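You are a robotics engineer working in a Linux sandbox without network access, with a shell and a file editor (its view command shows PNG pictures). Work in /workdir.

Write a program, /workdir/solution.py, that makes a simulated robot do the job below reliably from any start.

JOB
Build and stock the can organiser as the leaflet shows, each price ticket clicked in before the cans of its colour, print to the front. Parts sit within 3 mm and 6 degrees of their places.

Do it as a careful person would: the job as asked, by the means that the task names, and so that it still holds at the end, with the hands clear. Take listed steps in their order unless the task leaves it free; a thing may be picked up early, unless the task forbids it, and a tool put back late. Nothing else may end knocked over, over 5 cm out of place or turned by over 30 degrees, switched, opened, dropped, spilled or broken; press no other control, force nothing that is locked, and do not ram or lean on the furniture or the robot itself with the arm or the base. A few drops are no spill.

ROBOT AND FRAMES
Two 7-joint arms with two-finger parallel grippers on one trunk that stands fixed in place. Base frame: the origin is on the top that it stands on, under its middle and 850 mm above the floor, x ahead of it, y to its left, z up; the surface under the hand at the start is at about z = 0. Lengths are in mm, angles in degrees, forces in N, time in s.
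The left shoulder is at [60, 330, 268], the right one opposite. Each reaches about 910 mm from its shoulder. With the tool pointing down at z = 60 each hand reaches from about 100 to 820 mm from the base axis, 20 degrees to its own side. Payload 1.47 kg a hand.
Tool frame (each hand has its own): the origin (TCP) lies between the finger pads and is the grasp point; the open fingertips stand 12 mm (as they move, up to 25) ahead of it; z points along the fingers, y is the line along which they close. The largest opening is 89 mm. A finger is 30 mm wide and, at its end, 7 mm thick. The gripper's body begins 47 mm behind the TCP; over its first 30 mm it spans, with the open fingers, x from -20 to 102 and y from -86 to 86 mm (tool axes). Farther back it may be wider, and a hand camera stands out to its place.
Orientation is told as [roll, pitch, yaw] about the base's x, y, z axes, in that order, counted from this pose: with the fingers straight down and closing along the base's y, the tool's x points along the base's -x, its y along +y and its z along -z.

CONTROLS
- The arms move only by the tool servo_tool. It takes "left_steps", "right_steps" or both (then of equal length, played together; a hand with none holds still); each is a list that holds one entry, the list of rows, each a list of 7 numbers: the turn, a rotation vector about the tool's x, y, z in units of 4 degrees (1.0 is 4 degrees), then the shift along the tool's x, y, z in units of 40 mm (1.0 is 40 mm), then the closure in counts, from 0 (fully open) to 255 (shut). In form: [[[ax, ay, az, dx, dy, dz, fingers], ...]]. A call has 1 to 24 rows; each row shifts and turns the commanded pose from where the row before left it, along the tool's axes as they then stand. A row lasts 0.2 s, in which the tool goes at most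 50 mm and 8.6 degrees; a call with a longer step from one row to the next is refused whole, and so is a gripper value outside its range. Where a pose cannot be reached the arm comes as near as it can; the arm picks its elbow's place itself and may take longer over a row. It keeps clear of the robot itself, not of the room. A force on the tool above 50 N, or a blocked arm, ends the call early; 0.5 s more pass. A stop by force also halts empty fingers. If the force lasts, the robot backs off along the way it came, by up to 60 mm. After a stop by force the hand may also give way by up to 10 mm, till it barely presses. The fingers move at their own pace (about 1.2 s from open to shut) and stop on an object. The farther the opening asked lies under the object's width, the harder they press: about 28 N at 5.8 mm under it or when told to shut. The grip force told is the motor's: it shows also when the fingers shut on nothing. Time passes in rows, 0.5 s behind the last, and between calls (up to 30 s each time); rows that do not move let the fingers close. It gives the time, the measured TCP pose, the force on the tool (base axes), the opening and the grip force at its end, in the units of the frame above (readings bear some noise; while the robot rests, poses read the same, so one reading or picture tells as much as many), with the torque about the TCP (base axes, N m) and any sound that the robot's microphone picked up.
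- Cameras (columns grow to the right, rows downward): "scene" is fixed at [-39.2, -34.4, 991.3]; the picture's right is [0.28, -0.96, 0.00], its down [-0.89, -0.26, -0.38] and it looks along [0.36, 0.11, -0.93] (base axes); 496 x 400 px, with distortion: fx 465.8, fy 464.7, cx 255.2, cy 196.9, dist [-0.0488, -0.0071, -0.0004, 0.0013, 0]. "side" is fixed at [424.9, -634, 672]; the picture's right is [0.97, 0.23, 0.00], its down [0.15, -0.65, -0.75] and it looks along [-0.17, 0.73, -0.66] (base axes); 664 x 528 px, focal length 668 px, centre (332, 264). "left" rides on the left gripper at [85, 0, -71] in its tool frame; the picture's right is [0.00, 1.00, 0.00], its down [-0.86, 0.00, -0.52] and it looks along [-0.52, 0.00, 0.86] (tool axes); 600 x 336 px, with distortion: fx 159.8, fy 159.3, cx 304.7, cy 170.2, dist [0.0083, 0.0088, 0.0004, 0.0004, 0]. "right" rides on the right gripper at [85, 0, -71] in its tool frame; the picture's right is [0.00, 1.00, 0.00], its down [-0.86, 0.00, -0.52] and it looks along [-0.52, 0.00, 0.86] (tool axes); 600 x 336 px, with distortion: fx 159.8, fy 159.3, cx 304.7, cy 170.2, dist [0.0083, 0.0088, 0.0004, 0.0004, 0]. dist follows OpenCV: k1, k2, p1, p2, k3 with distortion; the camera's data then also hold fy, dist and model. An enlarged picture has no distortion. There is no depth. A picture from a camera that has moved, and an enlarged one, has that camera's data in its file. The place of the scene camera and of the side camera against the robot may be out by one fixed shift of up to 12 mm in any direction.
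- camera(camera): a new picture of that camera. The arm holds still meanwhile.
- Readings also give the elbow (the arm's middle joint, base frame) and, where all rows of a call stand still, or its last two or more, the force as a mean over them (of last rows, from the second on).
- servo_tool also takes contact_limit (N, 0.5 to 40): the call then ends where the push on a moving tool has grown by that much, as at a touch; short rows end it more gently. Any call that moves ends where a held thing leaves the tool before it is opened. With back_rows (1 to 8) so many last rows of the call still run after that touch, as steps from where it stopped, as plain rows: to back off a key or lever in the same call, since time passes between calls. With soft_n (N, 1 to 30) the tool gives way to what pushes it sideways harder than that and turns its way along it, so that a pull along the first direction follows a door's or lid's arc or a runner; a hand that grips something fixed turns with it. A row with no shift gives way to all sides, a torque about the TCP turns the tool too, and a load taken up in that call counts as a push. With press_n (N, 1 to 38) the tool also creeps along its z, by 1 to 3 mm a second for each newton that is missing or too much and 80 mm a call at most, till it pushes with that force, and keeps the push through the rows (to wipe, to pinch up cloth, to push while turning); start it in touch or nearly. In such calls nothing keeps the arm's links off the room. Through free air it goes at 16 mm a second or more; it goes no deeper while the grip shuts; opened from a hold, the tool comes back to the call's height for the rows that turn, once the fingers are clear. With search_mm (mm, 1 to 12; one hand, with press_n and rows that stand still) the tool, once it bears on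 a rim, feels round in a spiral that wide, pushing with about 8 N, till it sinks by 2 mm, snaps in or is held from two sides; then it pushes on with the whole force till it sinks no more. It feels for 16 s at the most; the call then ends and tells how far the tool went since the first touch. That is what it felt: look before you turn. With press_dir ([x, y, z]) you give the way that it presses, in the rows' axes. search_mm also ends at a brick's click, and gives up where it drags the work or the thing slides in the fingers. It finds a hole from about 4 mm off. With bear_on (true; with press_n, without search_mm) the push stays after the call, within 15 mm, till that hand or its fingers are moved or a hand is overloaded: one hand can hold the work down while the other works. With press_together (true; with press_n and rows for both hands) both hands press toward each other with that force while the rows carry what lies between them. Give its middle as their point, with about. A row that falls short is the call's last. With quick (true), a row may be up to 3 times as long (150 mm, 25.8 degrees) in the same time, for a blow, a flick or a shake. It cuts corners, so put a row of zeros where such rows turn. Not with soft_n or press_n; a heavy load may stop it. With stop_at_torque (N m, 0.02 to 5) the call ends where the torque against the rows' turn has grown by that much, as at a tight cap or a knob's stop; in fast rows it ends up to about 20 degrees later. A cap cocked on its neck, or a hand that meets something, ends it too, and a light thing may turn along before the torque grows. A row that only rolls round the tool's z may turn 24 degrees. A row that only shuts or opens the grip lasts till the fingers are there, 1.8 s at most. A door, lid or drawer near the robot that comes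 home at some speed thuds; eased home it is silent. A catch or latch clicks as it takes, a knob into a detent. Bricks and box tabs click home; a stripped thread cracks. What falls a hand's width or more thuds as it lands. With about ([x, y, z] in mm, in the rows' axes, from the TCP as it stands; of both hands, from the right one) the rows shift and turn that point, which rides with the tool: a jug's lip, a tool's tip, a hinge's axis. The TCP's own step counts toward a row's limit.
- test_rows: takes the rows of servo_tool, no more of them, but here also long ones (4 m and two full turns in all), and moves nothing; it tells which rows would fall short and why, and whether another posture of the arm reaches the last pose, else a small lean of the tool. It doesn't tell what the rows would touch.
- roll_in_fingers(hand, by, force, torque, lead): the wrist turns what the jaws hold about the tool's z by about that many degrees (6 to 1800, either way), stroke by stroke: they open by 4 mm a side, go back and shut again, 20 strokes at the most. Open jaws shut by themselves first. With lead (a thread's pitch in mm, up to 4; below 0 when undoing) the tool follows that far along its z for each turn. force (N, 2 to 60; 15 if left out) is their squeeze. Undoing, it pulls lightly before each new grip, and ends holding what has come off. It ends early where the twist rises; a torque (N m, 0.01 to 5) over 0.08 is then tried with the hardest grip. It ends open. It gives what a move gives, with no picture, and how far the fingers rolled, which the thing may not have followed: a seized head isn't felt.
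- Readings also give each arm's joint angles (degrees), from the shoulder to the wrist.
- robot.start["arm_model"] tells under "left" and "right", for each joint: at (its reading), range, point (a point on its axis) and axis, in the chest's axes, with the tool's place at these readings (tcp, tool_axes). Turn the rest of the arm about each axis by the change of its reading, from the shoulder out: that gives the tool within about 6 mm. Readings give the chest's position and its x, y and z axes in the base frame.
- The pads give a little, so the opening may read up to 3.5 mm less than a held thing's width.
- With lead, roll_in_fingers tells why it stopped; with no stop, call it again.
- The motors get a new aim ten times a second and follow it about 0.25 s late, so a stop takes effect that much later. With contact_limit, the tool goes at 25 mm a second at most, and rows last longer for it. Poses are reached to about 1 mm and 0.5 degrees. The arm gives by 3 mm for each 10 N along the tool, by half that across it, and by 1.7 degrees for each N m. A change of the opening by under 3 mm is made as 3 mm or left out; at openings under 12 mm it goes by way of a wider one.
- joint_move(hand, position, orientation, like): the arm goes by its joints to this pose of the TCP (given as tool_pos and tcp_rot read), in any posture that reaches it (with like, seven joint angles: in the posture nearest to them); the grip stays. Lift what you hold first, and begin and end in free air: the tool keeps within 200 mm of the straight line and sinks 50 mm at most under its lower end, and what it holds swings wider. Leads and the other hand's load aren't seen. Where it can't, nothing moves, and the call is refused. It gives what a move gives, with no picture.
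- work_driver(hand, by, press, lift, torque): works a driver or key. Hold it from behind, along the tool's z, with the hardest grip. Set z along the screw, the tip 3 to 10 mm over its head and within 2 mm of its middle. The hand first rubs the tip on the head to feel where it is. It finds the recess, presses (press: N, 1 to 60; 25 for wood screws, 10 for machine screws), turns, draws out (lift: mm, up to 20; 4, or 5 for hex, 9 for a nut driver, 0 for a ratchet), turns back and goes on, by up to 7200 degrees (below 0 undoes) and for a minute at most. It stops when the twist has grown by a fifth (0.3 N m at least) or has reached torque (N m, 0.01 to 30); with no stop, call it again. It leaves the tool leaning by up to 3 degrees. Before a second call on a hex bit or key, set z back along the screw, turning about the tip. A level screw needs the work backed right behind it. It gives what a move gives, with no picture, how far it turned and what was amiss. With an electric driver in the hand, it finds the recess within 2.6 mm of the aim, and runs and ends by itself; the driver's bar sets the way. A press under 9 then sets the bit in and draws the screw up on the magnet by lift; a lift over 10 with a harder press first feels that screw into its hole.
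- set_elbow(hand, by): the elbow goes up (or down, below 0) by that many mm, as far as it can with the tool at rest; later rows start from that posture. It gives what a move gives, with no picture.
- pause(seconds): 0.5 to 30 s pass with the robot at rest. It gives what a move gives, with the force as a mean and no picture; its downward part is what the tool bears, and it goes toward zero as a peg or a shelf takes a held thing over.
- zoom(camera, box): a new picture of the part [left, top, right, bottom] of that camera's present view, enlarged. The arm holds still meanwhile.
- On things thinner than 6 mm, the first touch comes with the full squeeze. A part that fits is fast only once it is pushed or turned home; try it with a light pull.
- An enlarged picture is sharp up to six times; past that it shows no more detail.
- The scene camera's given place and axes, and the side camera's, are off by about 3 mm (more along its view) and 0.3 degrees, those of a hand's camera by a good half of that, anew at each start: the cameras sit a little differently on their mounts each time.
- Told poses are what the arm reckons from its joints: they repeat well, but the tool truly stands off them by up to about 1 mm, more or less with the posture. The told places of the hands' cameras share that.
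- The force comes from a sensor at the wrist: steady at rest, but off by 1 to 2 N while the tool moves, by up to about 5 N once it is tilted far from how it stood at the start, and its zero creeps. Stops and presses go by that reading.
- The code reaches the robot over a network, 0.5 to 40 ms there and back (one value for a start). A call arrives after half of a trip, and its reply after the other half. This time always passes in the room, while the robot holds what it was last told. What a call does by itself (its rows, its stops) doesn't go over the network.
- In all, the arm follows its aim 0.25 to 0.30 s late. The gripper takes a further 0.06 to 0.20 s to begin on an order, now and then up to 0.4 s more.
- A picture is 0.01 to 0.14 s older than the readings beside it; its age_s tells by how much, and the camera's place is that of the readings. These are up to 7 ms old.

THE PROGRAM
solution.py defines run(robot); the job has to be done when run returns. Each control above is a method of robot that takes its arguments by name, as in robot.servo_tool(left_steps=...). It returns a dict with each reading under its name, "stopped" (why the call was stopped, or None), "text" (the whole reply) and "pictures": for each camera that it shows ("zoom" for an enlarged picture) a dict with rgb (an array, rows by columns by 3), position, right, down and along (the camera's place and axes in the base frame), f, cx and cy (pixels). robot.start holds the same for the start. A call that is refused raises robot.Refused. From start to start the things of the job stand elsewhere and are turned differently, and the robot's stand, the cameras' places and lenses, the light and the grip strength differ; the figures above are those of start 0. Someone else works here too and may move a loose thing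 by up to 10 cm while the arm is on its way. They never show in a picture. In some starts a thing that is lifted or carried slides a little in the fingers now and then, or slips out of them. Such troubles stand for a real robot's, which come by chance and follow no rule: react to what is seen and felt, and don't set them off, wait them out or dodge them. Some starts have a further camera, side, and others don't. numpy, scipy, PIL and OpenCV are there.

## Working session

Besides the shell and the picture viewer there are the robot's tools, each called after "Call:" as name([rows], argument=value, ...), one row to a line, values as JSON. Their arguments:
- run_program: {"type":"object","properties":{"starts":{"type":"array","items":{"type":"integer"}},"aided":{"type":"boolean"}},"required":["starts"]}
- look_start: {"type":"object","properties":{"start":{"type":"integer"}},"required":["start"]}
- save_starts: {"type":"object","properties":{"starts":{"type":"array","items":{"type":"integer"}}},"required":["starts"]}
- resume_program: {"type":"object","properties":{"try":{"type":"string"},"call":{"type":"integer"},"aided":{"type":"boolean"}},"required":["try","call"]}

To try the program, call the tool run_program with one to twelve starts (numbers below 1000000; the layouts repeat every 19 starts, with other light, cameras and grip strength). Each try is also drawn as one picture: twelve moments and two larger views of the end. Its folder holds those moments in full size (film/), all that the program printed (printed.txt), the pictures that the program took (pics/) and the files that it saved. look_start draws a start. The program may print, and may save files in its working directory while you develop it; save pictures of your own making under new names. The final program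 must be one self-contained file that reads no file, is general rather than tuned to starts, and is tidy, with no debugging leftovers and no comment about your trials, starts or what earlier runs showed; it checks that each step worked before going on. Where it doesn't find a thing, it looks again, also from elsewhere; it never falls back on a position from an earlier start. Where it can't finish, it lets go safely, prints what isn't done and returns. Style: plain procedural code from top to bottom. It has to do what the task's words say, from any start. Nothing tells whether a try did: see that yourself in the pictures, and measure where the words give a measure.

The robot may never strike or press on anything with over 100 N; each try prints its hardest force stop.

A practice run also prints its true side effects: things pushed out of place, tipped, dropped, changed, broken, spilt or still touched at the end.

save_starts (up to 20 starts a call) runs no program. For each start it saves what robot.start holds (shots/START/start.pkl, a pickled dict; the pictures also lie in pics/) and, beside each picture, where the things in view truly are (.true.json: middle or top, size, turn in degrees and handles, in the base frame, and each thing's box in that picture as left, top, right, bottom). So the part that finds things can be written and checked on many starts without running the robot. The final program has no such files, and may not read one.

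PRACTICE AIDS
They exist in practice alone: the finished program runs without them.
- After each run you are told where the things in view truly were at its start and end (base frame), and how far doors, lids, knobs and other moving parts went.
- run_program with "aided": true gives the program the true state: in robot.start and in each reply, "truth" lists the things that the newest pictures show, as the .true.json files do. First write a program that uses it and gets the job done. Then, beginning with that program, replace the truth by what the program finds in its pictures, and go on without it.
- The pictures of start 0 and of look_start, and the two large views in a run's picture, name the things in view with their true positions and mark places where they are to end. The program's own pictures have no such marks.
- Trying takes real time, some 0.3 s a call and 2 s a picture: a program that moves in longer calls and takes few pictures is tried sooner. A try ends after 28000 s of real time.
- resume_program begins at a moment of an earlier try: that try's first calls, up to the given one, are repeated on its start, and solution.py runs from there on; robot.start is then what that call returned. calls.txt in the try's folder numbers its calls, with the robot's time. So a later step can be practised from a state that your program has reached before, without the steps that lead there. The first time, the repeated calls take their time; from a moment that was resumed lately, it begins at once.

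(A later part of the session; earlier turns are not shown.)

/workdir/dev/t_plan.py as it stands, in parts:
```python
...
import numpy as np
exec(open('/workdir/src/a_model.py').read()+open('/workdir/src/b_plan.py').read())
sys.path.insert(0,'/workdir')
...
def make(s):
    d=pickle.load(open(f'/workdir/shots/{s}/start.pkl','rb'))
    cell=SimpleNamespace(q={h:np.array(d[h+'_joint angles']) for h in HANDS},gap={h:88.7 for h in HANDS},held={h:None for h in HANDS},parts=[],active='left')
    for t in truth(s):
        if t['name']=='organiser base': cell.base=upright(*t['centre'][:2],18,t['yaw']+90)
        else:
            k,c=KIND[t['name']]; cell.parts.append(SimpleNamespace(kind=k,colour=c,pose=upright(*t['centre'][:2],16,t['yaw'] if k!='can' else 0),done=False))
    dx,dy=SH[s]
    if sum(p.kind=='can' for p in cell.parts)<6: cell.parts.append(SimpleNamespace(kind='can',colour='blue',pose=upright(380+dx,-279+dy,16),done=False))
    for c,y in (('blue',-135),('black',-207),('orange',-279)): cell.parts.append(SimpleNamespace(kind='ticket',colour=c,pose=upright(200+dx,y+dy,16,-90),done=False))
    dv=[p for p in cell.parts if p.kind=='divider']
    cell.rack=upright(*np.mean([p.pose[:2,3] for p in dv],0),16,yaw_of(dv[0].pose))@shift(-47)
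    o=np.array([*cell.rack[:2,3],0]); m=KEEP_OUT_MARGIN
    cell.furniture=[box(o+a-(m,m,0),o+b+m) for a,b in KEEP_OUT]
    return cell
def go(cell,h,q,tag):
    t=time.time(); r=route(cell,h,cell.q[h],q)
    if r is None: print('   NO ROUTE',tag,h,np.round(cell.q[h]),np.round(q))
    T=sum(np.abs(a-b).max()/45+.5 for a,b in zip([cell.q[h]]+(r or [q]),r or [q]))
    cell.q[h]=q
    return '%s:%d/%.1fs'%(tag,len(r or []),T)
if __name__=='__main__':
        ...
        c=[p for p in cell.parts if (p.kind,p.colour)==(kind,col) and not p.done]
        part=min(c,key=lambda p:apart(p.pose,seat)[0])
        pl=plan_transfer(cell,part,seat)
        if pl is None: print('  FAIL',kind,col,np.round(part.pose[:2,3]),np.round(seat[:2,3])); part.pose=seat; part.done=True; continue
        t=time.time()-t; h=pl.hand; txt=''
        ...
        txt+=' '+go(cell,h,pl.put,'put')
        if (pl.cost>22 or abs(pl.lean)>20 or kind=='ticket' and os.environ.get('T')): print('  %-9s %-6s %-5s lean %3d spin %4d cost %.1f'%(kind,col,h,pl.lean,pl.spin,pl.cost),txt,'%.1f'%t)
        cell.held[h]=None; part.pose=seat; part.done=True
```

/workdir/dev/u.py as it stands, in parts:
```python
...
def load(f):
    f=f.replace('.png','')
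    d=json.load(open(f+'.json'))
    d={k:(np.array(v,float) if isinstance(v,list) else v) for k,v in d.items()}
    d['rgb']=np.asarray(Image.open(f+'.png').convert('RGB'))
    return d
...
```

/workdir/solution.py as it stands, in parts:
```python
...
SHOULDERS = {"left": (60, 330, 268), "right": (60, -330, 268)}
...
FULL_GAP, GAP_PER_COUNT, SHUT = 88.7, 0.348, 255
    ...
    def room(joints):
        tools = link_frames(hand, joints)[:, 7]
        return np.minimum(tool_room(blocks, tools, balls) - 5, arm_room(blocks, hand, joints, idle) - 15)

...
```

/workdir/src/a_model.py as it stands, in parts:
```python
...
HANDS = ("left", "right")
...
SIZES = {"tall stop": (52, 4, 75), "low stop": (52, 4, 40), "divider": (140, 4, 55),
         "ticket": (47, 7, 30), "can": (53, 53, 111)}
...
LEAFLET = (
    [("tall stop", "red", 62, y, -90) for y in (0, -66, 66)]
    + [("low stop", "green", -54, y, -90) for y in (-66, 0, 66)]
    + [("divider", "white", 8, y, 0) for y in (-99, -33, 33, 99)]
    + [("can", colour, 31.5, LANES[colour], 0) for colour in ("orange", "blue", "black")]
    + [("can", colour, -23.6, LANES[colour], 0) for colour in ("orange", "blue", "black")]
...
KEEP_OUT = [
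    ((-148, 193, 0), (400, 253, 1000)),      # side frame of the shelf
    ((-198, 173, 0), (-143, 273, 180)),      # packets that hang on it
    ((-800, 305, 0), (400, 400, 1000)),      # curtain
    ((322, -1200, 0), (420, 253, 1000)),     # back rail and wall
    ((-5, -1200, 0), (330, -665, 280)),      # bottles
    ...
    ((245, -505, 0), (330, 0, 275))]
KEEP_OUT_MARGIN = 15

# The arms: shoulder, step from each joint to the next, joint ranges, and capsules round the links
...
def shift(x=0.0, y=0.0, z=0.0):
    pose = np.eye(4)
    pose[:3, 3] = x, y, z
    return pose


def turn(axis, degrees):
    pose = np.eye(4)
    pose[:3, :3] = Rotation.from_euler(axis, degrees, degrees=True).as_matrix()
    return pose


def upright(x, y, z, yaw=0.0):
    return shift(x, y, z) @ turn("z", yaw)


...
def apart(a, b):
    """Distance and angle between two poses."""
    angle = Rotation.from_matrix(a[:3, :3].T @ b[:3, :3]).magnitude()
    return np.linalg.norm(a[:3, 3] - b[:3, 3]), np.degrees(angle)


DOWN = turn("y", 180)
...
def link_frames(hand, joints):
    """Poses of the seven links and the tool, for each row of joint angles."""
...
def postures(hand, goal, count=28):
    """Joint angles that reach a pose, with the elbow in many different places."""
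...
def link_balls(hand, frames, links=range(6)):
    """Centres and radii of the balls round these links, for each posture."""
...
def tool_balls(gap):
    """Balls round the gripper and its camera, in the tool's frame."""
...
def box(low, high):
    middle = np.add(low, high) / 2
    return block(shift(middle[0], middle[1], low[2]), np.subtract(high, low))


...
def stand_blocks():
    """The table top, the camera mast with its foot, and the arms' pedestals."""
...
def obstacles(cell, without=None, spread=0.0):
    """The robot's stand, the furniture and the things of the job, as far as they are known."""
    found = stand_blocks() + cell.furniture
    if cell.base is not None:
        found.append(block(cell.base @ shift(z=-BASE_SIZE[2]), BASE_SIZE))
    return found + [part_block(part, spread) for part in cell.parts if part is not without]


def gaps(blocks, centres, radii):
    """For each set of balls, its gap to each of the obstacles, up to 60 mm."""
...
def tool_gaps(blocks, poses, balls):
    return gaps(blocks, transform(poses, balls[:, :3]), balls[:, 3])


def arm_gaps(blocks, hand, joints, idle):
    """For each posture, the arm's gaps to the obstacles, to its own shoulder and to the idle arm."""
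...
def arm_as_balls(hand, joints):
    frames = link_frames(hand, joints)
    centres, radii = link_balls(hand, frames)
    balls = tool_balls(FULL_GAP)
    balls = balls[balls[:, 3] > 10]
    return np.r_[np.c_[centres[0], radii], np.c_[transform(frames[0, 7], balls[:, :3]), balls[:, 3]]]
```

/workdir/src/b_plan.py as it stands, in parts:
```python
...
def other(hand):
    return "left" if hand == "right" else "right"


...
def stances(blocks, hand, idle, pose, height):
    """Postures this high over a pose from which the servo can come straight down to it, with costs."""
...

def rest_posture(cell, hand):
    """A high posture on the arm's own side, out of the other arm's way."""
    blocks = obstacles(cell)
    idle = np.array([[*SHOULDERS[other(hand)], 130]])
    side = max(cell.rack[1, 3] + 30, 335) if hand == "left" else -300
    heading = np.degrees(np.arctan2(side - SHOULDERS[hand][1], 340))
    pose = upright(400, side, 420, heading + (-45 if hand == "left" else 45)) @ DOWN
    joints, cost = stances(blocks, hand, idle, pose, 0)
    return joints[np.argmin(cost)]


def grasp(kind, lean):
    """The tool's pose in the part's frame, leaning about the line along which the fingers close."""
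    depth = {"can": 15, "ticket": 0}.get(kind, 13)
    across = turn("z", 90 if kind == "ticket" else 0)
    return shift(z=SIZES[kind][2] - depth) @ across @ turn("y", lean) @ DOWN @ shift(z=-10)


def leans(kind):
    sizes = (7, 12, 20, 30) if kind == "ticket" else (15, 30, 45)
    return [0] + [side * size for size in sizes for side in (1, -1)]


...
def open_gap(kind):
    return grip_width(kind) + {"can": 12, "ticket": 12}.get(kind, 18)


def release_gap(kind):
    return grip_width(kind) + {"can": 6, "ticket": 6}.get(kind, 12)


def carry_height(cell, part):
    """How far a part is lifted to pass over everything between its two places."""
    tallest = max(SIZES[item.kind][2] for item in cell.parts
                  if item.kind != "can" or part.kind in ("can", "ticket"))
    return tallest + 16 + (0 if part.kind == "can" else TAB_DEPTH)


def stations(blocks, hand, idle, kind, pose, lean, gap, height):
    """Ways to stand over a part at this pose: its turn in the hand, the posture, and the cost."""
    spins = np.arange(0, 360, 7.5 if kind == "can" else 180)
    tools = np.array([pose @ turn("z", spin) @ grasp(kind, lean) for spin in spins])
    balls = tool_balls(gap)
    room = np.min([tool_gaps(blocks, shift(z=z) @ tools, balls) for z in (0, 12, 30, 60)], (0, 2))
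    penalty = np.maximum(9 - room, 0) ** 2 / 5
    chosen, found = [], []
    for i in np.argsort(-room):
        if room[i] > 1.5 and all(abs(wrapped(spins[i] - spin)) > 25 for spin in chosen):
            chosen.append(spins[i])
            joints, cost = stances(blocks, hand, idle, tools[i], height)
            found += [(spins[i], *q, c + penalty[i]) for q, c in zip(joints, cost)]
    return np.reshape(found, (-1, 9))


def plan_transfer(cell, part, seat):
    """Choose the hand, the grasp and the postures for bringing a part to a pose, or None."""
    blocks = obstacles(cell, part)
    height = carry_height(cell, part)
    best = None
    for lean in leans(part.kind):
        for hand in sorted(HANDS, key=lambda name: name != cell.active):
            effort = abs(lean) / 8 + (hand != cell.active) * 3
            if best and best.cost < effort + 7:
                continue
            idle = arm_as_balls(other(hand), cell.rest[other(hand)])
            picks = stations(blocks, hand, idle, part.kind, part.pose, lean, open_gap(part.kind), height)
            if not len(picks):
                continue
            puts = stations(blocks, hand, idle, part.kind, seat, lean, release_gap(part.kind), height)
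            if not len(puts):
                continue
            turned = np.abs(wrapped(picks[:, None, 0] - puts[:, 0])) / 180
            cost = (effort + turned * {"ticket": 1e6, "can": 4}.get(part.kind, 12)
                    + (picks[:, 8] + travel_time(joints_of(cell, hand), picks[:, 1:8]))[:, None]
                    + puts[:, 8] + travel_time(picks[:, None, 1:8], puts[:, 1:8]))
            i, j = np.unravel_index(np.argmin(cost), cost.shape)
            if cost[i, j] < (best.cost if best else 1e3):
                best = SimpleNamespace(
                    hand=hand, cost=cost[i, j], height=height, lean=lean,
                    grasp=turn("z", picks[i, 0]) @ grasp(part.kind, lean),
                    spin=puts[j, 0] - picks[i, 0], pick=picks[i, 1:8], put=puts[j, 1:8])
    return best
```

```bash
cd /workdir && cat > dev/t_tick.py <<'E'
exec(open('/workdir/dev/t_plan.py').read().split("if __name__")[0])
s=int(sys.argv[1]); colour=sys.argv[2]
cell=make(s); cell.base[0,3]+=float(os.environ.get('DX',0)); cell.rest={h:rest_posture(cell,h) for h in HANDS}
for kind,col,x,y,yaw in LEAFLET:
    seat=cell.base@upright(x,y,0,yaw)
    part=[p for p in cell.parts if (p.kind,p.colour)==(kind,col) and not p.done][0]
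    if (kind,col)==('ticket',colour): break
    part.pose=seat; part.done=True
blocks=obstacles(cell,part); H=carry_height(cell,part)
for name,pose,gap in (('pick',part.pose,open_gap(kind)),('put',seat,release_gap(kind))):
  for spin in (0,180):
    for lean in (-20,-12,-7,0,7,12,20):
        tool=pose@turn('z',spin)@grasp(kind,lean)
        g=np.min([tool_gaps(blocks,(shift(z=z)@tool)[None],tool_balls(gap))[0] for z in (0,12,30,60)],0)
        txt=''
        for h in HANDS:
            idle=arm_as_balls(other(h),cell.rest[other(h)])
            q,c=stances(blocks,h,idle,tool,H)
            q0=postures(h,tool); 
            if len(q0):
                a=arm_gaps(blocks,h,q0,idle); i=a.min(1).argmax(); t='%.0f@%d'%(a[i].min(),a[i].argmin()-len(blocks))
            else: t='-'
            txt+=' %s %d %s'%(h,len(q),t)
        print(name,'spin',spin,'camx %.0f'%tool[0,0],'lean',lean,'room %.1f'%g.min(),np.round(blocks[g.argmin()].middle),txt)
E
python3 dev/t_tick.py 0 black
```

```text
pick spin 0 camx -1 lean -20 room 31.1 [150.   0. -50.]  left 0 -25@1 right 0 -
pick spin 0 camx -1 lean -12 room 32.6 [150.   0. -50.]  left 0 6@1 right 0 -
pick spin 0 camx -1 lean -7 room 33.5 [150.   0. -50.]  left 0 26@1 right 0 -
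pick spin 0 camx -1 lean 0 room 35.0 [150.   0. -50.]  left 0 53@1 right 0 -
pick spin 0 camx -1 lean 7 room 33.5 [150.   0. -50.]  left 0 54@-33 right 0 -
pick spin 0 camx -1 lean 12 room 32.6 [150.   0. -50.]  left 28 54@-33 right 12 54@-31
pick spin 0 camx -1 lean 20 room 31.1 [150.   0. -50.]  left 28 54@-33 right 8 37@-25
pick spin 180 camx 1 lean -20 room 31.1 [150.   0. -50.]  left 28 54@-33 right 19 54@-31
pick spin 180 camx 1 lean -12 room 32.6 [150.   0. -50.]  left 28 54@-33 right 19 54@-31
pick spin 180 camx 1 lean -7 room 33.5 [150.   0. -50.]  left 28 54@-33 right 0 -5@0
pick spin 180 camx 1 lean 0 room 35.0 [150.   0. -50.]  left 28 53@1 right 0 -
pick spin 180 camx 1 lean 7 room 33.5 [150.   0. -50.]  left 26 26@1 right 0 -
pick spin 180 camx 1 lean 12 room 32.6 [150.   0. -50.]  left 19 6@1 right 0 -
pick spin 180 camx 1 lean 20 room 31.1 [150.   0. -50.]  left 0 -25@1 right 0 -
put spin 0 camx -1 lean -20 room -0.0 [294.  90.  46.]  left 0 -1@-29 right 27 43@1
put spin 0 camx -1 lean -12 room 0.6 [293. 156.  46.]  left 7 40@-29 right 26 54@-31
put spin 0 camx -1 lean -7 room 1.2 [293. 156.  46.]  left 13 52@-7 right 26 52@-7
put spin 0 camx -1 lean 0 room 2.1 [293. 156.  46.]  left 14 44@-7 right 27 44@-7
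put spin 0 camx -1 lean 7 room -1.6 [262. 123.  74.]  left 16 38@-7 right 27 38@-7
put spin 0 camx -1 lean 12 room -7.9 [262. 123.  74.]  left 15 35@-7 right 26 35@-7
put spin 0 camx -1 lean 20 room -15.1 [262. 123.  74.]  left 14 29@-7 right 25 29@-7
put spin 180 camx 1 lean -20 room -42.2 [317. 124.  74.]  left 16 29@-7 right 25 29@-7
put spin 180 camx 1 lean -12 room -30.2 [317. 124.  74.]  left 15 35@-7 right 26 35@-7
put spin 180 camx 1 lean -7 room -21.4 [317. 124.  74.]  left 16 38@-7 right 27 38@-7
put spin 180 camx 1 lean 0 room -10.0 [317. 124.  74.]  left 14 44@-7 right 27 44@-7
put spin 180 camx 1 lean 7 room 0.1 [262. 123.  74.]  left 13 52@-7 right 26 52@-7
put spin 180 camx 1 lean 12 room 0.6 [293. 156.  46.]  left 7 40@-29 right 26 54@-31
put spin 180 camx 1 lean 20 room -0.0 [293. 156.  46.]  left 0 -1@-29 right 27 43@1
```

```bash
cd /workdir && python3 - <<'E'
p='src/a_model.py'; s=open(p).read()
s=s.replace('''KEEP_OUT_MARGIN = 15
''','''MARGINS = (15, 3)
''')
s=s.replace('''    found = stand_blocks() + cell.furniture
''','''    found = stand_blocks() + [box(cell.anchor + low - cell.margin, cell.anchor + high + cell.margin)
                              for low, high in KEEP_OUT if cell.anchor is not None]
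''')
open(p,'w').write(s)
p='src/b_plan.py'; s=open(p).read()
a=s.index('def grasp('); b=s.index('def leans(')
s=s[:a]+'''def grasp(kind, spin, lean):
    """The tool's pose in the part's frame, leaning about the line along which the fingers close."""
    if kind == "ticket":
        # By its two ends, and a little to the front, where the dividers leave room.
        hold = upright(0, -5, SIZES[kind][2], spin + 90)
    else:
        hold = upright(0, 0, SIZES[kind][2] - 14, spin)
    return hold @ turn("y", lean) @ DOWN @ shift(z=-10)


'''+s[b:]
s=s.replace('pose @ turn("z", spin) @ grasp(kind, lean)','pose @ grasp(kind, spin, lean)')
s=s.replace('grasp=turn("z", picks[i, 0]) @ grasp(part.kind, lean),','grasp=grasp(part.kind, picks[i, 0], lean),')
s=s.replace('side = max(cell.rack[1, 3] + 30, 335)','side = max(cell.anchor[1] + 30, 335)')
s+='''

def seat_pose(base, step):
    _, _, x, y, yaw = LEAFLET[step]
    return base @ upright(x, y, 0, yaw)


def within_reach(cell, base):
    """Whether the tickets and the outer dividers could still be put in with the base at this pose."""
    for step in reversed(range(len(LEAFLET))):
        kind, colour, _, y, _ = LEAFLET[step]
        spare = [part for part in cell.parts if (part.kind, part.colour, part.step) == (kind, colour, None)]
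        if spare and (kind == "ticket" or kind == "divider" and abs(y) > 66):
            built = [SimpleNamespace(kind=LEAFLET[i][0], pose=seat_pose(base, i)) for i in range(step)]
            later = SimpleNamespace(**{**vars(cell), "base": base, "parts": built + spare[:1]})
            if plan_transfer(later, spare[0], seat_pose(base, step)) is None:
                return False
    return True
'''
open(p,'w').write(s)
p='dev/t_plan.py'; s=open(p).read()
s=s.replace("done=False","done=False,step=None")
s=s.replace("""    o=np.array([*cell.rack[:2,3],0]); m=KEEP_OUT_MARGIN
    cell.furniture=[box(o+a-(m,m,0),o+b+m) for a,b in KEEP_OUT]
""","    cell.anchor=np.array([*cell.rack[:2,3],0]); cell.margin=15\n")
s=s.replace("    cell.base[0,3]+=float(os.environ.get('DX',0))\n","""    t=time.time()
    for dx in (0,15,-15,30,-30,45,60,75,90):
        if within_reach(cell,shift(dx)@cell.base): break
    print('  slide',dx,'%.1f'%(time.time()-t)); cell.base=shift(dx)@cell.base
""")
s=s.replace("        pl=plan_transfer(cell,part,seat)\n","""        for cell.margin in MARGINS:
            pl=plan_transfer(cell,part,seat)
            if pl: break
        if cell.margin<15: print('  tight',kind,col)
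""")
s=s.replace("abs(pl.lean)>20","abs(pl.lean)>30")
open(p,'w').write(s)
E
export OMP_NUM_THREADS=1 OPENBLAS_NUM_THREADS=1
python3 dev/t_plan.py 0 1 2 3 4 5 6 7 8 > /tmp/p1.txt 2>&1 & python3 dev/t_plan.py 9 10 11 12 13 14 15 16 17 18 > /tmp/p2.txt 2>&1; wait; cat /tmp/p1.txt /tmp/p2.txt
```

```text
layout 0 rack [308. 307.] 0 base [287.  57.] 1
  slide 90 16.1
  tight tall stop red
  FAIL tall stop red [250. 235.] [439.  58.]
  tight tall stop red
  FAIL tall stop red [250. 307.] [440.  -8.]
  tight tall stop red
  FAIL tall stop red [250. 379.] [438. 124.]
  tight ticket orange
  FAIL ticket orange [ 200. -279.] [297.  56.]
  tight ticket black
  FAIL ticket black [ 200. -207.] [296. 122.]
layout 1 rack [296. 308.] -3 base [266.  48.] -4
  slide 90 16.8
  tight tall stop red
  FAIL tall stop red [234. 240.] [418.  44.]
  tight tall stop red
  FAIL tall stop red [238. 312.] [413. -22.]
  tight tall stop red
  FAIL tall stop red [242. 384.] [422. 110.]
  tight ticket orange
  FAIL ticket orange [ 200. -279.] [276.  54.]
  tight ticket black
  FAIL ticket black [ 200. -207.] [281. 119.]
layout 2 rack [312. 308.] 3 base [252.  72.] -95
  slide 90 15.2
  tight divider white
  FAIL divider white [354. 394.] [440.  55.]
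  tight ticket orange
  FAIL ticket orange [ 200. -279.] [349. 152.]
  tight ticket black
  FAIL ticket black [ 200. -207.] [415. 146.]
layout 3 rack [294. 310.] 4 base [284. 253.] 2
  slide 60 14.8
  tight tall stop red
  tight tall stop red
  tight tall stop red
  ticket    black  right lean  12 spin    0 cost 22.7 park:1/6.2s pick:2/2.4s put:2/2.9s 2.0
layout 4 rack [308. 307.] 0 base [259. 265.] 2
  slide 90 18.5
  tight tall stop red
layout 5 rack [308. 312.] -3 base [240.  96.] 6
  slide 0 6.0
  can       blue   right lean   0 spin  -30 cost 26.0 park:1/2.1s pick:2/4.9s put:1/2.1s 1.8
layout 6 rack [315. 318.] -3 base [330. 260.] -4
  slide 15 10.3
  tight can blue
layout 7 rack [314. 311.] 2 base [316. 103.] 3
  slide 90 37.3
  tight tall stop red
  FAIL tall stop red [259. 287.] [468. 106.]
  tight tall stop red
  FAIL tall stop red [256. 359.] [471.  40.]
  tight tall stop red
  FAIL tall stop red [253. 431.] [464. 172.]
  can       blue   right lean   0 spin  -30 cost 24.3 park:1/3.0s pick:2/4.9s put:1/1.8s 1.8
  tight ticket orange
  FAIL ticket orange [ 200. -229.] [326.  99.]
layout 8 rack [308. 307.] 0 base [256. 259.] 3
  slide 90 19.1
  ticket    black  right lean  12 spin    0 cost 22.5 park:1/6.1s pick:2/2.4s put:2/2.9s 2.1
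layout 9 rack [296. 307.] -5 base [266. 151.] -3
  slide 60 17.0
  ticket    black  right lean  12 spin    0 cost 22.4 park:1/6.6s pick:1/1.9s put:1/2.0s 2.0
layout 10 rack [308. 307.] 0 base [292. 208.] -3
  slide 45 15.3
layout 11 rack [291. 306.] -1 base [326. 107.] -3
  slide 0 4.3
  can       blue   right lean   0 spin  -30 cost 22.2 park:1/2.6s pick:2/4.9s put:1/2.1s 1.8
layout 12 rack [302. 314.] 0 base [322. 221.] 93
  slide -15 16.8
  divider   white  left  lean  30 spin    0 cost 39.7  pick:2/3.5s put:2/6.3s 0.4
  can       blue   left  lean   0 spin  -30 cost 23.1  pick:1/1.7s put:1/1.5s 2.0
layout 13 rack [308. 307.] 0 base [254. 233.] 98
  slide 0 5.5
layout 14 rack [308. 307.] 0 base [334. 101.] -1
  slide 90 37.2
  tight tall stop red
  FAIL tall stop red [250. 285.] [486. 100.]
  tight tall stop red
  FAIL tall stop red [250. 357.] [485.  34.]
  tight tall stop red
  FAIL tall stop red [250. 429.] [487. 166.]
  tight divider white
  tight divider white
  tight divider white
  tight divider white
  divider   white  left  lean   0 spin    0 cost 22.6  pick:1/7.3s put:1/7.5s 1.6
  tight can orange
  tight can blue
  FAIL can blue [ 280. -157.] [454.  34.]
  tight can black
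  FAIL can black [397. -86.] [457. 166.]
  can       blue   right lean   0 spin  -30 cost 22.3 park:1/6.8s pick:2/4.9s put:1/1.8s 2.2
  tight ticket orange
  FAIL ticket orange [ 200. -229.] [344. 102.]
layout 15 rack [301. 312.] 1 base [357. 263.] -1
  slide 0 5.5
layout 16 rack [308. 307.] 0 base [265. 246.] 88
  slide 0 5.7
  can       black  left  lean   0 spin   -7 cost 25.3  pick:1/2.7s put:1/2.6s 3.5
layout 17 rack [308. 307.] 0 base [286. 256.] 0
  slide 60 15.7
layout 18 rack [309. 315.] -5 base [233.  45.] -103
  slide 90 16.5
  divider   white  left  lean  30 spin    0 cost 23.1  pick:1/2.8s put:2/1.9s 0.8
  can       blue   right lean   0 spin   90 cost 29.8  pick:1/5.1s put:1/2.0s 1.8
  tight ticket orange
  FAIL ticket orange [ 200. -279.] [341. 123.]
  tight ticket black
  FAIL ticket black [ 200. -207.] [405. 108.]
```

```bash
cd /workdir && sed -i "s/tool=pose@turn('z',spin)@grasp(kind,lean)/tool=pose@grasp(kind,spin,lean)/; s/(-20,-12,-7,0,7,12,20)/(-12,-7,0,7,9,12)/" dev/t_tick.py && python3 dev/t_tick.py 0 black && python3 dev/t_tick.py 0 orange | grep pick; python3 dev/t_tick.py 7 orange | grep pick
```

```text
pick spin 0 camx -1 lean -12 room 32.6 [150.   0. -50.]  left 0 2@1 right 0 -
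pick spin 0 camx -1 lean -7 room 33.5 [150.   0. -50.]  left 0 22@1 right 0 -
pick spin 0 camx -1 lean 0 room 35.0 [150.   0. -50.]  left 0 48@1 right 0 -
pick spin 0 camx -1 lean 7 room 33.5 [150.   0. -50.]  left 0 54@-33 right 0 -
pick spin 0 camx -1 lean 9 room 33.1 [150.   0. -50.]  left 0 54@-33 right 0 4@-25
pick spin 0 camx -1 lean 12 room 32.6 [150.   0. -50.]  left 0 54@-33 right 1 39@0
pick spin 180 camx 1 lean -12 room 32.6 [150.   0. -50.]  left 28 54@-33 right 8 39@0
pick spin 180 camx 1 lean -7 room 33.5 [150.   0. -50.]  left 28 54@-33 right 0 -
pick spin 180 camx 1 lean 0 room 35.0 [150.   0. -50.]  left 28 48@1 right 0 -
pick spin 180 camx 1 lean 7 room 33.5 [150.   0. -50.]  left 24 22@1 right 0 -
pick spin 180 camx 1 lean 9 room 33.1 [150.   0. -50.]  left 21 14@1 right 0 -
pick spin 180 camx 1 lean 12 room 32.6 [150.   0. -50.]  left 0 2@1 right 0 -
put spin 0 camx -1 lean -12 room 3.5 [207.  56.  33.]  left 3 12@0 right 26 54@-31
put spin 0 camx -1 lean -7 room 3.5 [207.  56.  33.]  left 13 54@-33 right 26 54@-31
put spin 0 camx -1 lean 0 room 3.5 [207.  56.  33.]  left 14 46@-7 right 26 46@-7
put spin 0 camx -1 lean 7 room 0.1 [262. 123.  74.]  left 16 39@-7 right 26 39@-7
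put spin 0 camx -1 lean 9 room -1.8 [262. 123.  74.]  left 16 37@-7 right 26 37@-7
put spin 0 camx -1 lean 12 room -5.1 [262. 123.  74.]  left 15 35@-7 right 26 35@-7
put spin 180 camx 1 lean -12 room -30.2 [317. 124.  74.]  left 15 35@-7 right 26 35@-7
put spin 180 camx 1 lean -7 room -21.4 [317. 124.  74.]  left 16 39@-7 right 26 39@-7
put spin 180 camx 1 lean 0 room -10.0 [262. 123.  74.]  left 14 46@-7 right 26 46@-7
put spin 180 camx 1 lean 7 room 0.1 [262. 123.  74.]  left 13 54@-33 right 26 54@-31
put spin 180 camx 1 lean 9 room 2.7 [262. 123.  74.]  left 11 45@0 right 26 54@-31
put spin 180 camx 1 lean 12 room 3.5 [207.  56.  33.]  left 3 12@0 right 26 54@-31
pick spin 0 camx -1 lean -12 room -12.0 [  60. -330.   84.]  left 0 -5@1 right 0 -
pick spin 0 camx -1 lean -7 room -9.2 [  60. -330.   84.]  left 0 4@1 right 0 -
pick spin 0 camx -1 lean 0 room -3.4 [  60. -330.   84.]  left 0 2@1 right 0 -
pick spin 0 camx -1 lean 7 room 4.5 [  60. -330.   84.]  left 0 7@1 right 0 -
pick spin 0 camx -1 lean 9 room 6.5 [ 200. -207.   31.]  left 0 9@1 right 0 -
pick spin 0 camx -1 lean 12 room 6.5 [ 200. -207.   31.]  left 0 12@1 right 0 -
pick spin 180 camx 1 lean -12 room 6.5 [ 200. -207.   31.]  left 28 33@-25 right 0 -
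pick spin 180 camx 1 lean -7 room 6.5 [ 200. -207.   31.]  left 28 47@-25 right 0 -
pick spin 180 camx 1 lean 0 room 6.5 [ 200. -207.   31.]  left 18 40@1 right 0 -
pick spin 180 camx 1 lean 7 room 6.5 [ 200. -207.   31.]  left 13 16@1 right 0 -
pick spin 180 camx 1 lean 9 room 6.5 [ 200. -207.   31.]  left 12 8@1 right 0 -
pick spin 180 camx 1 lean 12 room 6.6 [ 200. -207.   31.]  left 0 -5@1 right 0 -
pick spin 0 camx -1 lean -12 room 6.6 [ 200. -157.   31.]  left 0 -4@1 right 0 -
pick spin 0 camx -1 lean -7 room 6.5 [ 200. -157.   31.]  left 0 16@1 right 0 -
pick spin 0 camx -1 lean 0 room 6.5 [ 200. -157.   31.]  left 0 44@1 right 0 -
pick spin 0 camx -1 lean 7 room 6.5 [ 200. -157.   31.]  left 0 47@1 right 0 -
pick spin 0 camx -1 lean 9 room 6.5 [ 200. -157.   31.]  left 0 42@-25 right 0 -
pick spin 0 camx -1 lean 12 room 6.5 [ 200. -157.   31.]  left 0 33@-25 right 0 -14@-25
pick spin 180 camx 1 lean -12 room 6.5 [ 200. -157.   31.]  left 28 33@-25 right 3 6@0
pick spin 180 camx 1 lean -7 room 6.5 [ 200. -157.   31.]  left 28 49@-25 right 0 -
pick spin 180 camx 1 lean 0 room 6.5 [ 200. -157.   31.]  left 28 44@1 right 0 -
pick spin 180 camx 1 lean 7 room 6.5 [ 200. -157.   31.]  left 22 16@1 right 0 -
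pick spin 180 camx 1 lean 9 room 6.5 [ 200. -157.   31.]  left 17 8@1 right 0 -
pick spin 180 camx 1 lean 12 room 6.6 [ 200. -157.   31.]  left 0 -4@1 right 0 -
```

```bash
cd /workdir && python3 - <<'E'
p='src/b_plan.py'; s=open(p).read()
a=s.index('def rest_posture('); b=s.index('def grasp(')
s=s[:a]+'''def rest_posture(cell, hand):
    """A high posture on the arm's own side, with the bulge of its shoulder turned to the back."""
    blocks = obstacles(cell)
    idle = np.array([[*SHOULDERS[other(hand)], 130]])
    side = max(cell.anchor[1] + 30, 335) if hand == "left" else -430
    heading = np.degrees(np.arctan2(side - SHOULDERS[hand][1], 340))
    pose = upright(400, side, 420, heading + (-45 if hand == "left" else 45)) @ DOWN
    joints, cost = stances(blocks, hand, idle, pose, 0)
    return joints[np.argmin(cost + np.abs(joints[:, 0] - 70) / 10)]


'''+s[b:]
s=s.replace("hold = upright(0, -5, SIZES[kind][2], spin + 90)","hold = upright(0, -4, SIZES[kind][2] + 2, spin + 90)")
s=s.replace("sizes = (7, 12, 20, 30)","sizes = (7, 10, 14, 20, 30)")
open(p,'w').write(s)
E
sed -i "s/(-12,-7,0,7,9,12)/(0,7,10,14)/" dev/t_tick.py; echo "print(cell.rest)" >> dev/t_tick.py;  python3 dev/t_tick.py 0 orange; DX=45 python3 dev/t_tick.py 4 black
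```

```text
pick spin 0 camx -1 lean 0 room -2.8 [  60. -330.   84.]  left 0 2@1 right 0 -
pick spin 0 camx -1 lean 7 room 5.3 [  60. -330.   84.]  left 0 7@1 right 0 -
pick spin 0 camx -1 lean 10 room 6.6 [ 200. -207.   31.]  left 28 10@1 right 0 -
pick spin 0 camx -1 lean 14 room 6.5 [ 200. -207.   31.]  left 28 15@1 right 0 -
pick spin 180 camx 1 lean 0 room 6.7 [ 200. -207.   31.]  left 28 41@1 right 0 -
pick spin 180 camx 1 lean 7 room 6.8 [ 200. -207.   31.]  left 21 23@1 right 0 -
pick spin 180 camx 1 lean 10 room 6.9 [ 200. -207.   31.]  left 18 13@1 right 0 -
pick spin 180 camx 1 lean 14 room 7.0 [ 200. -207.   31.]  left 0 -1@1 right 0 -
put spin 0 camx -1 lean 0 room 3.6 [208. -10.  33.]  left 15 48@-5 right 22 48@-5
put spin 0 camx -1 lean 7 room 2.1 [263.  57.  74.]  left 15 41@-5 right 21 41@-5
put spin 0 camx -1 lean 10 room -1.4 [263.  57.  74.]  left 15 39@-5 right 22 39@-5
put spin 0 camx -1 lean 14 room -6.5 [263.  57.  74.]  left 15 36@-5 right 24 36@-5
put spin 180 camx 1 lean 0 room -7.9 [318.  58.  74.]  left 15 48@-5 right 22 48@-5
put spin 180 camx 1 lean 7 room 2.1 [263.  57.  74.]  left 15 54@-33 right 21 54@-31
put spin 180 camx 1 lean 10 room 3.7 [208. -10.  33.]  left 15 54@-33 right 22 54@-31
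put spin 180 camx 1 lean 14 room 3.8 [208. -10.  33.]  left 15 54@-33 right 24 54@-31
{'left': array([ 20.83785543, -24.90873751, -15.57884189, 108.15083125,
        -6.52961427,  95.91029144, 142.15102182]), 'right': array([ 53.17561296, -36.14509054, -43.93145152, 104.58787599,
       -24.73025756, 101.98751492, 161.21939548])}
pick spin 0 camx -1 lean 0 room 33.2 [-22.   0.  52.]  left 26 54@-33 right 27 54@-31
pick spin 0 camx -1 lean 7 room 35.5 [150.   0. -50.]  left 26 54@-33 right 26 37@-25
pick spin 0 camx -1 lean 10 room 34.9 [150.   0. -50.]  left 23 54@-33 right 24 24@-25
pick spin 0 camx -1 lean 14 room 34.2 [150.   0. -50.]  left 25 54@-33 right 20 25@-25
pick spin 180 camx 1 lean 0 room 37.0 [150.   0. -50.]  left 26 54@-33 right 27 54@-31
pick spin 180 camx 1 lean 7 room 35.5 [150.   0. -50.]  left 26 54@-33 right 27 54@-31
pick spin 180 camx 1 lean 10 room 34.9 [150.   0. -50.]  left 26 54@-33 right 27 54@-31
pick spin 180 camx 1 lean 14 room 34.2 [150.   0. -50.]  left 26 54@-33 right 27 54@-31
put spin 0 camx -1 lean 0 room -6.0 [ 60. 330.  84.]  left 0 - right 0 -1@1
put spin 0 camx -1 lean 7 room 2.1 [278. 330.  74.]  left 0 - right 0 7@1
put spin 0 camx -1 lean 10 room -1.4 [278. 330.  74.]  left 0 - right 0 12@1
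put spin 0 camx -1 lean 14 room -6.5 [278. 330.  74.]  left 8 20@0 right 23 20@1
put spin 180 camx 1 lean 0 room -7.9 [333. 332.  74.]  left 0 - right 14 48@-7
put spin 180 camx 1 lean 7 room 2.1 [278. 330.  74.]  left 0 - right 4 29@1
put spin 180 camx 1 lean 10 room 3.7 [224. 262.  33.]  left 0 - right 0 17@1
put spin 180 camx 1 lean 14 room 3.8 [224. 262.  33.]  left 0 - right 0 -1@1
{'left': array([  76.44444811,   26.53149572, -127.61144532,   97.80755258,
         20.96657135,   98.54284909,  115.30449453]), 'right': array([ 53.17561296, -36.14509054, -43.93145152, 104.58787599,
       -24.73025756, 101.98751492, 161.21939548])}
```

```bash
cd /workdir && python3 - <<'E'
p='src/b_plan.py'; s=open(p).read()
a=s.index('def rest_posture('); b=s.index('def grasp(')
s=s[:a]+'''def rest_posture(cell, hand):
    """A high posture as far out as there is room, with the bulge of the shoulder turned to the back."""
    blocks = obstacles(cell)
    joints = np.array([(85, -8, heading - 85, 85, 0, 95, 0) for heading in range(-25, 30, 5)], float)
    frames = link_frames(hand, joints)
    room = np.minimum(gaps(blocks, *link_balls(hand, frames, range(2, 6))),
                      tool_gaps(blocks, frames[:, 7], tool_balls(FULL_GAP))).min(1)
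    return joints[np.argmax(np.minimum(room, 50))]


'''+s[b:]
open(p,'w').write(s)
E
sed -i "s/^print(cell.rest)/print([(cell.rest[h],np.round(link_frames(h,cell.rest[h])[0,7,:3,2:].T,1)) for h in HANDS])/" dev/t_tick.py;  python3 dev/t_tick.py 0 orange | grep -v "put"; DX=45 python3 dev/t_tick.py 4 black | grep -v pick
```

```text
pick spin 0 camx -1 lean 0 room -2.8 [  60. -330.   84.]  left 0 2@1 right 0 -
pick spin 0 camx -1 lean 7 room 5.3 [  60. -330.   84.]  left 0 7@1 right 0 -
pick spin 0 camx -1 lean 10 room 6.6 [ 200. -207.   31.]  left 0 10@1 right 0 -
pick spin 0 camx -1 lean 14 room 6.5 [ 200. -207.   31.]  left 28 15@1 right 0 -
pick spin 180 camx 1 lean 0 room 6.7 [ 200. -207.   31.]  left 28 41@1 right 0 -
pick spin 180 camx 1 lean 7 room 6.8 [ 200. -207.   31.]  left 21 19@1 right 0 -
pick spin 180 camx 1 lean 10 room 6.9 [ 200. -207.   31.]  left 18 9@1 right 0 -
pick spin 180 camx 1 lean 14 room 7.0 [ 200. -207.   31.]  left 0 -5@1 right 0 -
[(array([ 85.,  -8., -60.,  85.,   0.,  95.,   0.]), array([[ 0.000e+00, -1.000e-01, -1.000e+00],
       [ 4.775e+02,  1.578e+02,  4.519e+02]])), (array([ 85.,  -8., -60.,  85.,   0.,  95.,   0.]), array([[ 0.000e+00,  1.000e-01, -1.000e+00],
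       [ 4.775e+02, -1.578e+02,  4.519e+02]]))]
put spin 0 camx -1 lean 0 room -6.0 [ 60. 330.  84.]  left 0 - right 0 -1@1
put spin 0 camx -1 lean 7 room 2.1 [278. 330.  74.]  left 0 - right 0 7@1
put spin 0 camx -1 lean 10 room -1.4 [278. 330.  74.]  left 0 - right 0 12@1
put spin 0 camx -1 lean 14 room -6.5 [278. 330.  74.]  left 8 20@0 right 23 20@1
put spin 180 camx 1 lean 0 room -7.9 [333. 332.  74.]  left 0 - right 27 48@-7
put spin 180 camx 1 lean 7 room 2.1 [278. 330.  74.]  left 0 - right 28 28@1
put spin 180 camx 1 lean 10 room 3.7 [224. 262.  33.]  left 0 - right 25 16@1
put spin 180 camx 1 lean 14 room 3.8 [224. 262.  33.]  left 0 - right 0 -1@1
[(array([ 85.,  -8., -60.,  85.,   0.,  95.,   0.]), array([[ 0.000e+00, -1.000e-01, -1.000e+00],
       [ 4.775e+02,  1.578e+02,  4.519e+02]])), (array([ 85.,  -8., -60.,  85.,   0.,  95.,   0.]), array([[ 0.000e+00,  1.000e-01, -1.000e+00],
       [ 4.775e+02, -1.578e+02,  4.519e+02]]))]
```

```bash
cd /workdir && sed -i 's/(85, -8, heading - 85, 85, 0, 95, 0)/(85, -8, heading - 85, 85, 0, 95, -130)/' src/b_plan.py && sed -i 's/for dx in (0,15,-15,30,-30,45,60,75,90):/for dx in (0,20,-20,45,70,0):/' dev/t_plan.py && python3 dev/t_tick.py 0 orange | tail -3; python3 dev/t_tick.py 4 orange | tail -3
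export OMP_NUM_THREADS=1 OPENBLAS_NUM_THREADS=1
python3 dev/t_plan.py 0 1 2 3 4 5 6 7 8 > /tmp/p1.txt 2>&1 & python3 dev/t_plan.py 9 10 11 12 13 14 15 16 17 18 > /tmp/p2.txt 2>&1; wait; cat /tmp/p1.txt /tmp/p2.txt | cut -c1-110
```

```text
[(array([  85.,   -8.,  -60.,   85.,    0.,   95., -130.]), array([[ 0.000e+00, -1.000e-01, -1.000e+00],
       [ 4.775e+02,  1.578e+02,  4.519e+02]])), (array([  85.,   -8., -110.,   85.,    0.,   95., -130.]), array([[ 0.000e+00,  1.000e-01, -1.000e+00],
       [ 4.778e+02, -5.453e+02,  3.976e+02]]))]
[(array([  85.,   -8.,  -70.,   85.,    0.,   95., -130.]), array([[ 0.000e+00, -1.000e-01, -1.000e+00],
       [ 5.052e+02,  2.330e+02,  4.417e+02]])), (array([  85.,   -8., -110.,   85.,    0.,   95., -130.]), array([[ 0.000e+00,  1.000e-01, -1.000e+00],
       [ 4.778e+02, -5.453e+02,  3.976e+02]]))]
layout 0 rack [308. 307.] 0 base [287.  57.] 1
  slide 0 3.6
  ticket    orange left  lean   7 spin    0 cost 25.3 park:1/3.0s pick:1/5.1s put:1/2.1s 2.1
layout 1 rack [296. 308.] -3 base [266.  48.] -4
  slide 0 2.3
  ticket    orange left  lean   7 spin    0 cost 25.5 park:1/2.0s pick:2/5.6s put:1/2.1s 1.3
layout 2 rack [312. 308.] 3 base [252.  72.] -95
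  slide 0 4.8
  can       blue   right lean   0 spin   30 cost 22.6 park:2/2.9s pick:2/2.8s put:1/3.0s 2.3
  ticket    orange left  lean   7 spin    0 cost 27.9 park:2/3.7s pick:1/5.1s put:1/3.6s 2.2
layout 3 rack [294. 310.] 4 base [284. 253.] 2
  slide 0 5.4
  low stop  green  right lean  45 spin    0 cost 15.7  pick:1/1.8s put:1/2.0s 0.9
  tight low stop green
  FAIL low stop green [187. 574.] [228. 317.]
  ticket    black  right lean   7 spin    0 cost 25.7  pick:1/4.5s put:1/2.3s 2.3
layout 4 rack [308. 307.] 0 base [259. 265.] 2
  slide 45 9.5
  low stop  green  left  lean  15 spin -180 cost 23.1  pick:1/1.7s put:1/5.7s 0.9
  low stop  green  right lean  45 spin    0 cost 20.0 park:1/6.4s pick:2/4.0s put:1/2.0s 0.9
layout 5 rack [308. 312.] -3 base [240.  96.] 6
  slide 0 4.9
  can       blue   left  lean   0 spin  -30 cost 22.3  pick:1/2.8s put:1/2.6s 1.4
layout 6 rack [315. 318.] -3 base [330. 260.] -4
  slide 0 6.6
  tight can blue
layout 7 rack [314. 311.] 2 base [316. 103.] 3
  slide 0 2.9
layout 8 rack [308. 307.] 0 base [256. 259.] 3
  slide 45 11.7
  low stop  green  right lean  30 spin  180 cost 27.3 park:1/2.4s pick:2/3.5s put:1/4.4s 0.8
  low stop  green  left  lean -15 spin  180 cost 24.8 park:2/7.4s pick:1/4.0s put:1/2.3s 0.7
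layout 9 rack [296. 307.] -5 base [266. 151.] -3
  slide 0 6.4
  low stop  green  right lean  45 spin    0 cost 14.8  pick:1/1.9s put:1/2.0s 0.6
layout 10 rack [308. 307.] 0 base [292. 208.] -3
  slide 0 5.4
  low stop  green  right lean  45 spin    0 cost 20.6  pick:1/2.4s put:2/3.5s 0.4
layout 11 rack [291. 306.] -1 base [326. 107.] -3
  slide 0 2.5
layout 12 rack [302. 314.] 0 base [322. 221.] 93
  slide -20 9.8
  can       blue   right lean   0 spin  -30 cost 37.4 park:1/6.1s pick:1/2.8s put:2/2.3s 1.7
layout 13 rack [308. 307.] 0 base [254. 233.] 98
  slide 0 3.9
layout 14 rack [308. 307.] 0 base [334. 101.] -1
  slide 0 1.9
layout 15 rack [301. 312.] 1 base [357. 263.] -1
  slide 0 5.1
layout 16 rack [308. 307.] 0 base [265. 246.] 88
  slide 0 3.6
layout 17 rack [308. 307.] 0 base [286. 256.] 0
  slide 0 4.8
  low stop  green  right lean  45 spin    0 cost 15.9  pick:1/2.2s put:1/2.1s 0.7
  tight low stop green
  FAIL low stop green [205. 579.] [232. 322.]
  ticket    black  right lean   7 spin    0 cost 24.2  pick:1/4.5s put:1/2.3s 1.8
layout 18 rack [309. 315.] -5 base [233.  45.] -103
  slide 0 6.8
  can       blue   right lean   0 spin   30 cost 30.9 park:2/2.8s pick:2/2.8s put:1/3.2s 1.9
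  ticket    orange left  lean   7 spin    0 cost 27.2 park:1/3.3s pick:1/5.1s put:1/3.6s 2.0
```

```bash
cd /workdir && python3 - <<'E'
p='src/b_plan.py'; s=open(p).read()
a=s.index('def within_reach(')
s=s[:a]+'''def spare_parts(cell, step):
    """The loose parts that would do for a step, the farthest from the base first."""
    parts = [part for part in cell.parts if part.step is None and (part.kind, part.colour) == LEAFLET[step][:2]]
    return sorted(parts, key=lambda part: -apart(part.pose, cell.base)[0])


def hardest_step(cell, base, limit):
    """The cost of the hardest outer part that is still to come, were the base at this pose."""
    worst = 0
    for step in reversed(range(len(LEAFLET))):
        kind, _, _, y, _ = LEAFLET[step]
        spare = spare_parts(cell, step)[-1:]
        if spare and kind != "can" and abs(y) >= 66 and worst < limit:
            built = [SimpleNamespace(kind=LEAFLET[i][0], pose=seat_pose(base, i)) for i in range(step)]
            later = SimpleNamespace(**{**vars(cell), "base": base, "parts": built + spare})
            plan = plan_transfer(later, spare[0], seat_pose(base, step))
            worst = max(worst, plan.cost if plan else np.inf)
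    return worst


def best_slide(cell):
    """How far ahead the base has to be slid so that the hands can reach all of its places."""
    best, lowest = 0, np.inf
    for distance in (0, 25, -25, 45, -45, 70, 100):
        if lowest < 22 or abs(distance) > 45 and lowest < np.inf:
            break
        cost = hardest_step(cell, shift(distance) @ cell.base, lowest - 4)
        if cost < lowest - 4:
            best, lowest = distance, cost
        print("   slide", distance, round(cost, 1))  # DEV
    return best
'''
open(p,'w').write(s)
p='dev/t_plan.py'; s=open(p).read()
s=s.replace("""    for dx in (0,20,-20,45,70,0):
        if within_reach(cell,shift(dx)@cell.base): break
""","    dx=best_slide(cell)\n")
s=s.replace("part=min(c,key=lambda p:apart(p.pose,seat)[0])","part=max(c,key=lambda p:apart(p.pose,cell.base)[0])")
open(p,'w').write(s)
E
export OMP_NUM_THREADS=1 OPENBLAS_NUM_THREADS=1
python3 dev/t_plan.py 0 1 2 3 4 5 6 7 8 > /tmp/p1.txt 2>&1 & python3 dev/t_plan.py 9 10 11 12 13 14 15 16 17 18 > /tmp/p2.txt 2>&1; wait; cat /tmp/p1.txt /tmp/p2.txt | cut -c1-110 | awk '/^   slide/{printf "%s:%s ",$2,$3; next}{print}'
```

```text
layout 0 rack [308. 307.] 0 base [287.  57.] 1
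0:10.1   slide 0 2.8
  ticket    orange left  lean   7 spin    0 cost 22.0  pick:1/4.8s put:1/2.1s 2.2
layout 1 rack [296. 308.] -3 base [266.  48.] -4
0:10.5   slide 0 2.7
  ticket    orange left  lean   7 spin    0 cost 25.5 park:1/2.0s pick:2/5.6s put:1/2.1s 2.0
layout 2 rack [312. 308.] 3 base [252.  72.] -95
0:12.0   slide 0 5.1
  ticket    orange left  lean   7 spin    0 cost 27.9 park:2/3.7s pick:1/5.1s put:1/3.6s 1.9
layout 3 rack [294. 310.] 4 base [284. 253.] 2
0:29.4 25:20.0   slide 25 9.5
layout 4 rack [308. 307.] 0 base [259. 265.] 2
0:inf 25:30.2 -25:inf 45:22.3 -45:inf   slide 45 13.3
  low stop  green  right lean  45 spin    0 cost 20.0 park:1/6.4s pick:2/4.0s put:1/2.0s 0.9
layout 5 rack [308. 312.] -3 base [240.  96.] 6
0:13.8   slide 0 4.0
layout 6 rack [315. 318.] -3 base [330. 260.] -4
0:16.8   slide 0 3.9
layout 7 rack [314. 311.] 2 base [316. 103.] 3
0:10.7   slide 0 1.8
layout 8 rack [308. 307.] 0 base [256. 259.] 3
0:inf 25:inf -25:inf 45:23.4 -45:inf   slide 45 10.8
layout 9 rack [296. 307.] -5 base [266. 151.] -3
0:17.2   slide 0 6.4
layout 10 rack [308. 307.] 0 base [292. 208.] -3
0:20.1   slide 0 3.7
layout 11 rack [291. 306.] -1 base [326. 107.] -3
0:10.7   slide 0 2.6
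layout 12 rack [302. 314.] 0 base [322. 221.] 93
0:inf 25:inf -25:12.3   slide -25 8.8
layout 13 rack [308. 307.] 0 base [254. 233.] 98
0:13.8   slide 0 4.3
layout 14 rack [308. 307.] 0 base [334. 101.] -1
0:10.0   slide 0 2.7
layout 15 rack [301. 312.] 1 base [357. 263.] -1
0:12.5   slide 0 3.7
layout 16 rack [308. 307.] 0 base [265. 246.] 88
0:15.8   slide 0 5.4
layout 17 rack [308. 307.] 0 base [286. 256.] 0
0:28.0 25:19.3   slide 25 9.7
layout 18 rack [309. 315.] -5 base [233.  45.] -103
0:12.0   slide 0 5.1
  ticket    orange left  lean   7 spin    0 cost 22.1  pick:1/2.4s put:1/3.7s 1.5
```

```bash
cd /workdir && tail -45 src/b_plan.py | head -20 && cat runs/007_start0/printed.txt | cut -c1-260 | head -12; grep -h -o "sound[^.]*\." runs/*/printed.txt | sort | uniq -c | head; python3 - <<'E'
import pickle
d=pickle.load(open('/workdir/shots/0/start.pkl','rb')); print([k for k in d]); print([k for k in d['pictures']['left']])
E
```

```text
            i, j = np.unravel_index(np.argmin(cost), cost.shape)
            if cost[i, j] < (best.cost if best else 1e3):
                best = SimpleNamespace(
                    hand=hand, cost=cost[i, j], height=height, lean=lean,
                    grasp=grasp(part.kind, picks[i, 0], lean),
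                    spin=puts[j, 0] - picks[i, 0], pick=picks[i, 1:8], put=puts[j, 1:8])
    return best


def seat_pose(base, step):
    _, _, x, y, yaw = LEAFLET[step]
    return base @ upright(x, y, 0, yaw)


def spare_parts(cell, step):
    """The loose parts that would do for a step, the farthest from the base first."""
    parts = [part for part in cell.parts if part.step is None and (part.kind, part.colour) == LEAFLET[step][:2]]
    return sorted(parts, key=lambda part: -apart(part.pose, cell.base)[0])


===== [355, 223, 72] (8, 33) (0, 0)
zoom left 2.70 times; it has an f, cx and cy of its own (332, 600, 3) real 0.7
mv [355. 223.  72.] 4.4 [354.7, 223.4, 72.2] [0.0, 0.0, 0.1] F [0.2, 0.2, -0.3] T [-0.01, 0.02, 0.02] gap 22.3 None {}
grip 5.7 [354.6, 223.3, 72.0] [-0.1, 0.0, 0.0] F [0.0, -0.1, -0.3] T [-0.07, -0.01, -0.01] gap 4.1 None {}
mv [294.65399248  90.08196486 180.        ] 8.2 [293.1, 90.1, 179.7] [0.0, 0.0, 0.6] F [0.4, 0.5, -0.6] T [-0.06, 0.1, 0.01] gap 4.1 None {}
mv [294.65399248  90.08196486  89.        ] 9.4 [294.8, 90.0, 89.2] [0.0, 0.1, 0.6] F [-0.2, 0.4, -0.1] T [-0.05, -0.03, 0.0] gap 4.1 None {}
zoom left 2.27 times; it has an f, cx and cy of its own (332, 600, 3) real 0.9
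search 27.4 [292.5, 90.7, 72.7] [-0.4, 0.2, -1.4] F [-4.0, 0.1, 10.0] T [0.02, -0.03, 0.86] gap 4.9 None {'the left tool went since the first touch': [-1.6, 0.9, -1.0]}
press 18 28.9 [292.5, 90.7, 72.7] [-0.3, 0.2, -1.4] F [-6.8, 2.9, 17.5] T [0.1, -0.14, 0.85] gap 4.9 None {}
press 25 30.5 [292.6, 90.6, 72.7] [-0.3, 0.2, -1.4] F [-8.5, 4.6, 23.4] T [0.1, 0.18, 0.85] gap 4.9 None {}
press 32 32.0 [292.8, 90.8, 71.7] [-0.3, 0.1, -1.3] F [-10.7, 6.9, 31.2] T [0.2, 0.2, 0.86] gap 4.9 None {}
press 38 33.5 [294.8, 90.6, 65.4] [-0.2, -0.2, -1.1] F [-6.8, 9.4, 32.5] T [0.24, 0.05, 0.85] gap 4.9 None {}
['stopped', 'text', 't', 'left_tool_pos', 'left_tcp_rot', 'left_contact_force', 'left_wrist_torque', 'left_finger_gap', 'left_finger_force', 'left_joint angles', 'left_elbow', 'right_tool_pos', 'right_tcp_rot', 'right_contact_force', 'right_wrist_torque', 'right_finger_gap', 'right_finger_force', 'right_joint angles', 'right_elbow', 'chest position', 'chest axes', 'pictures', 'arm_model']
['position', 'right', 'down', 'along', 'f', 'cx', 'cy', 'fy', 'dist', 'model', 'age_s', 'rgb']
```

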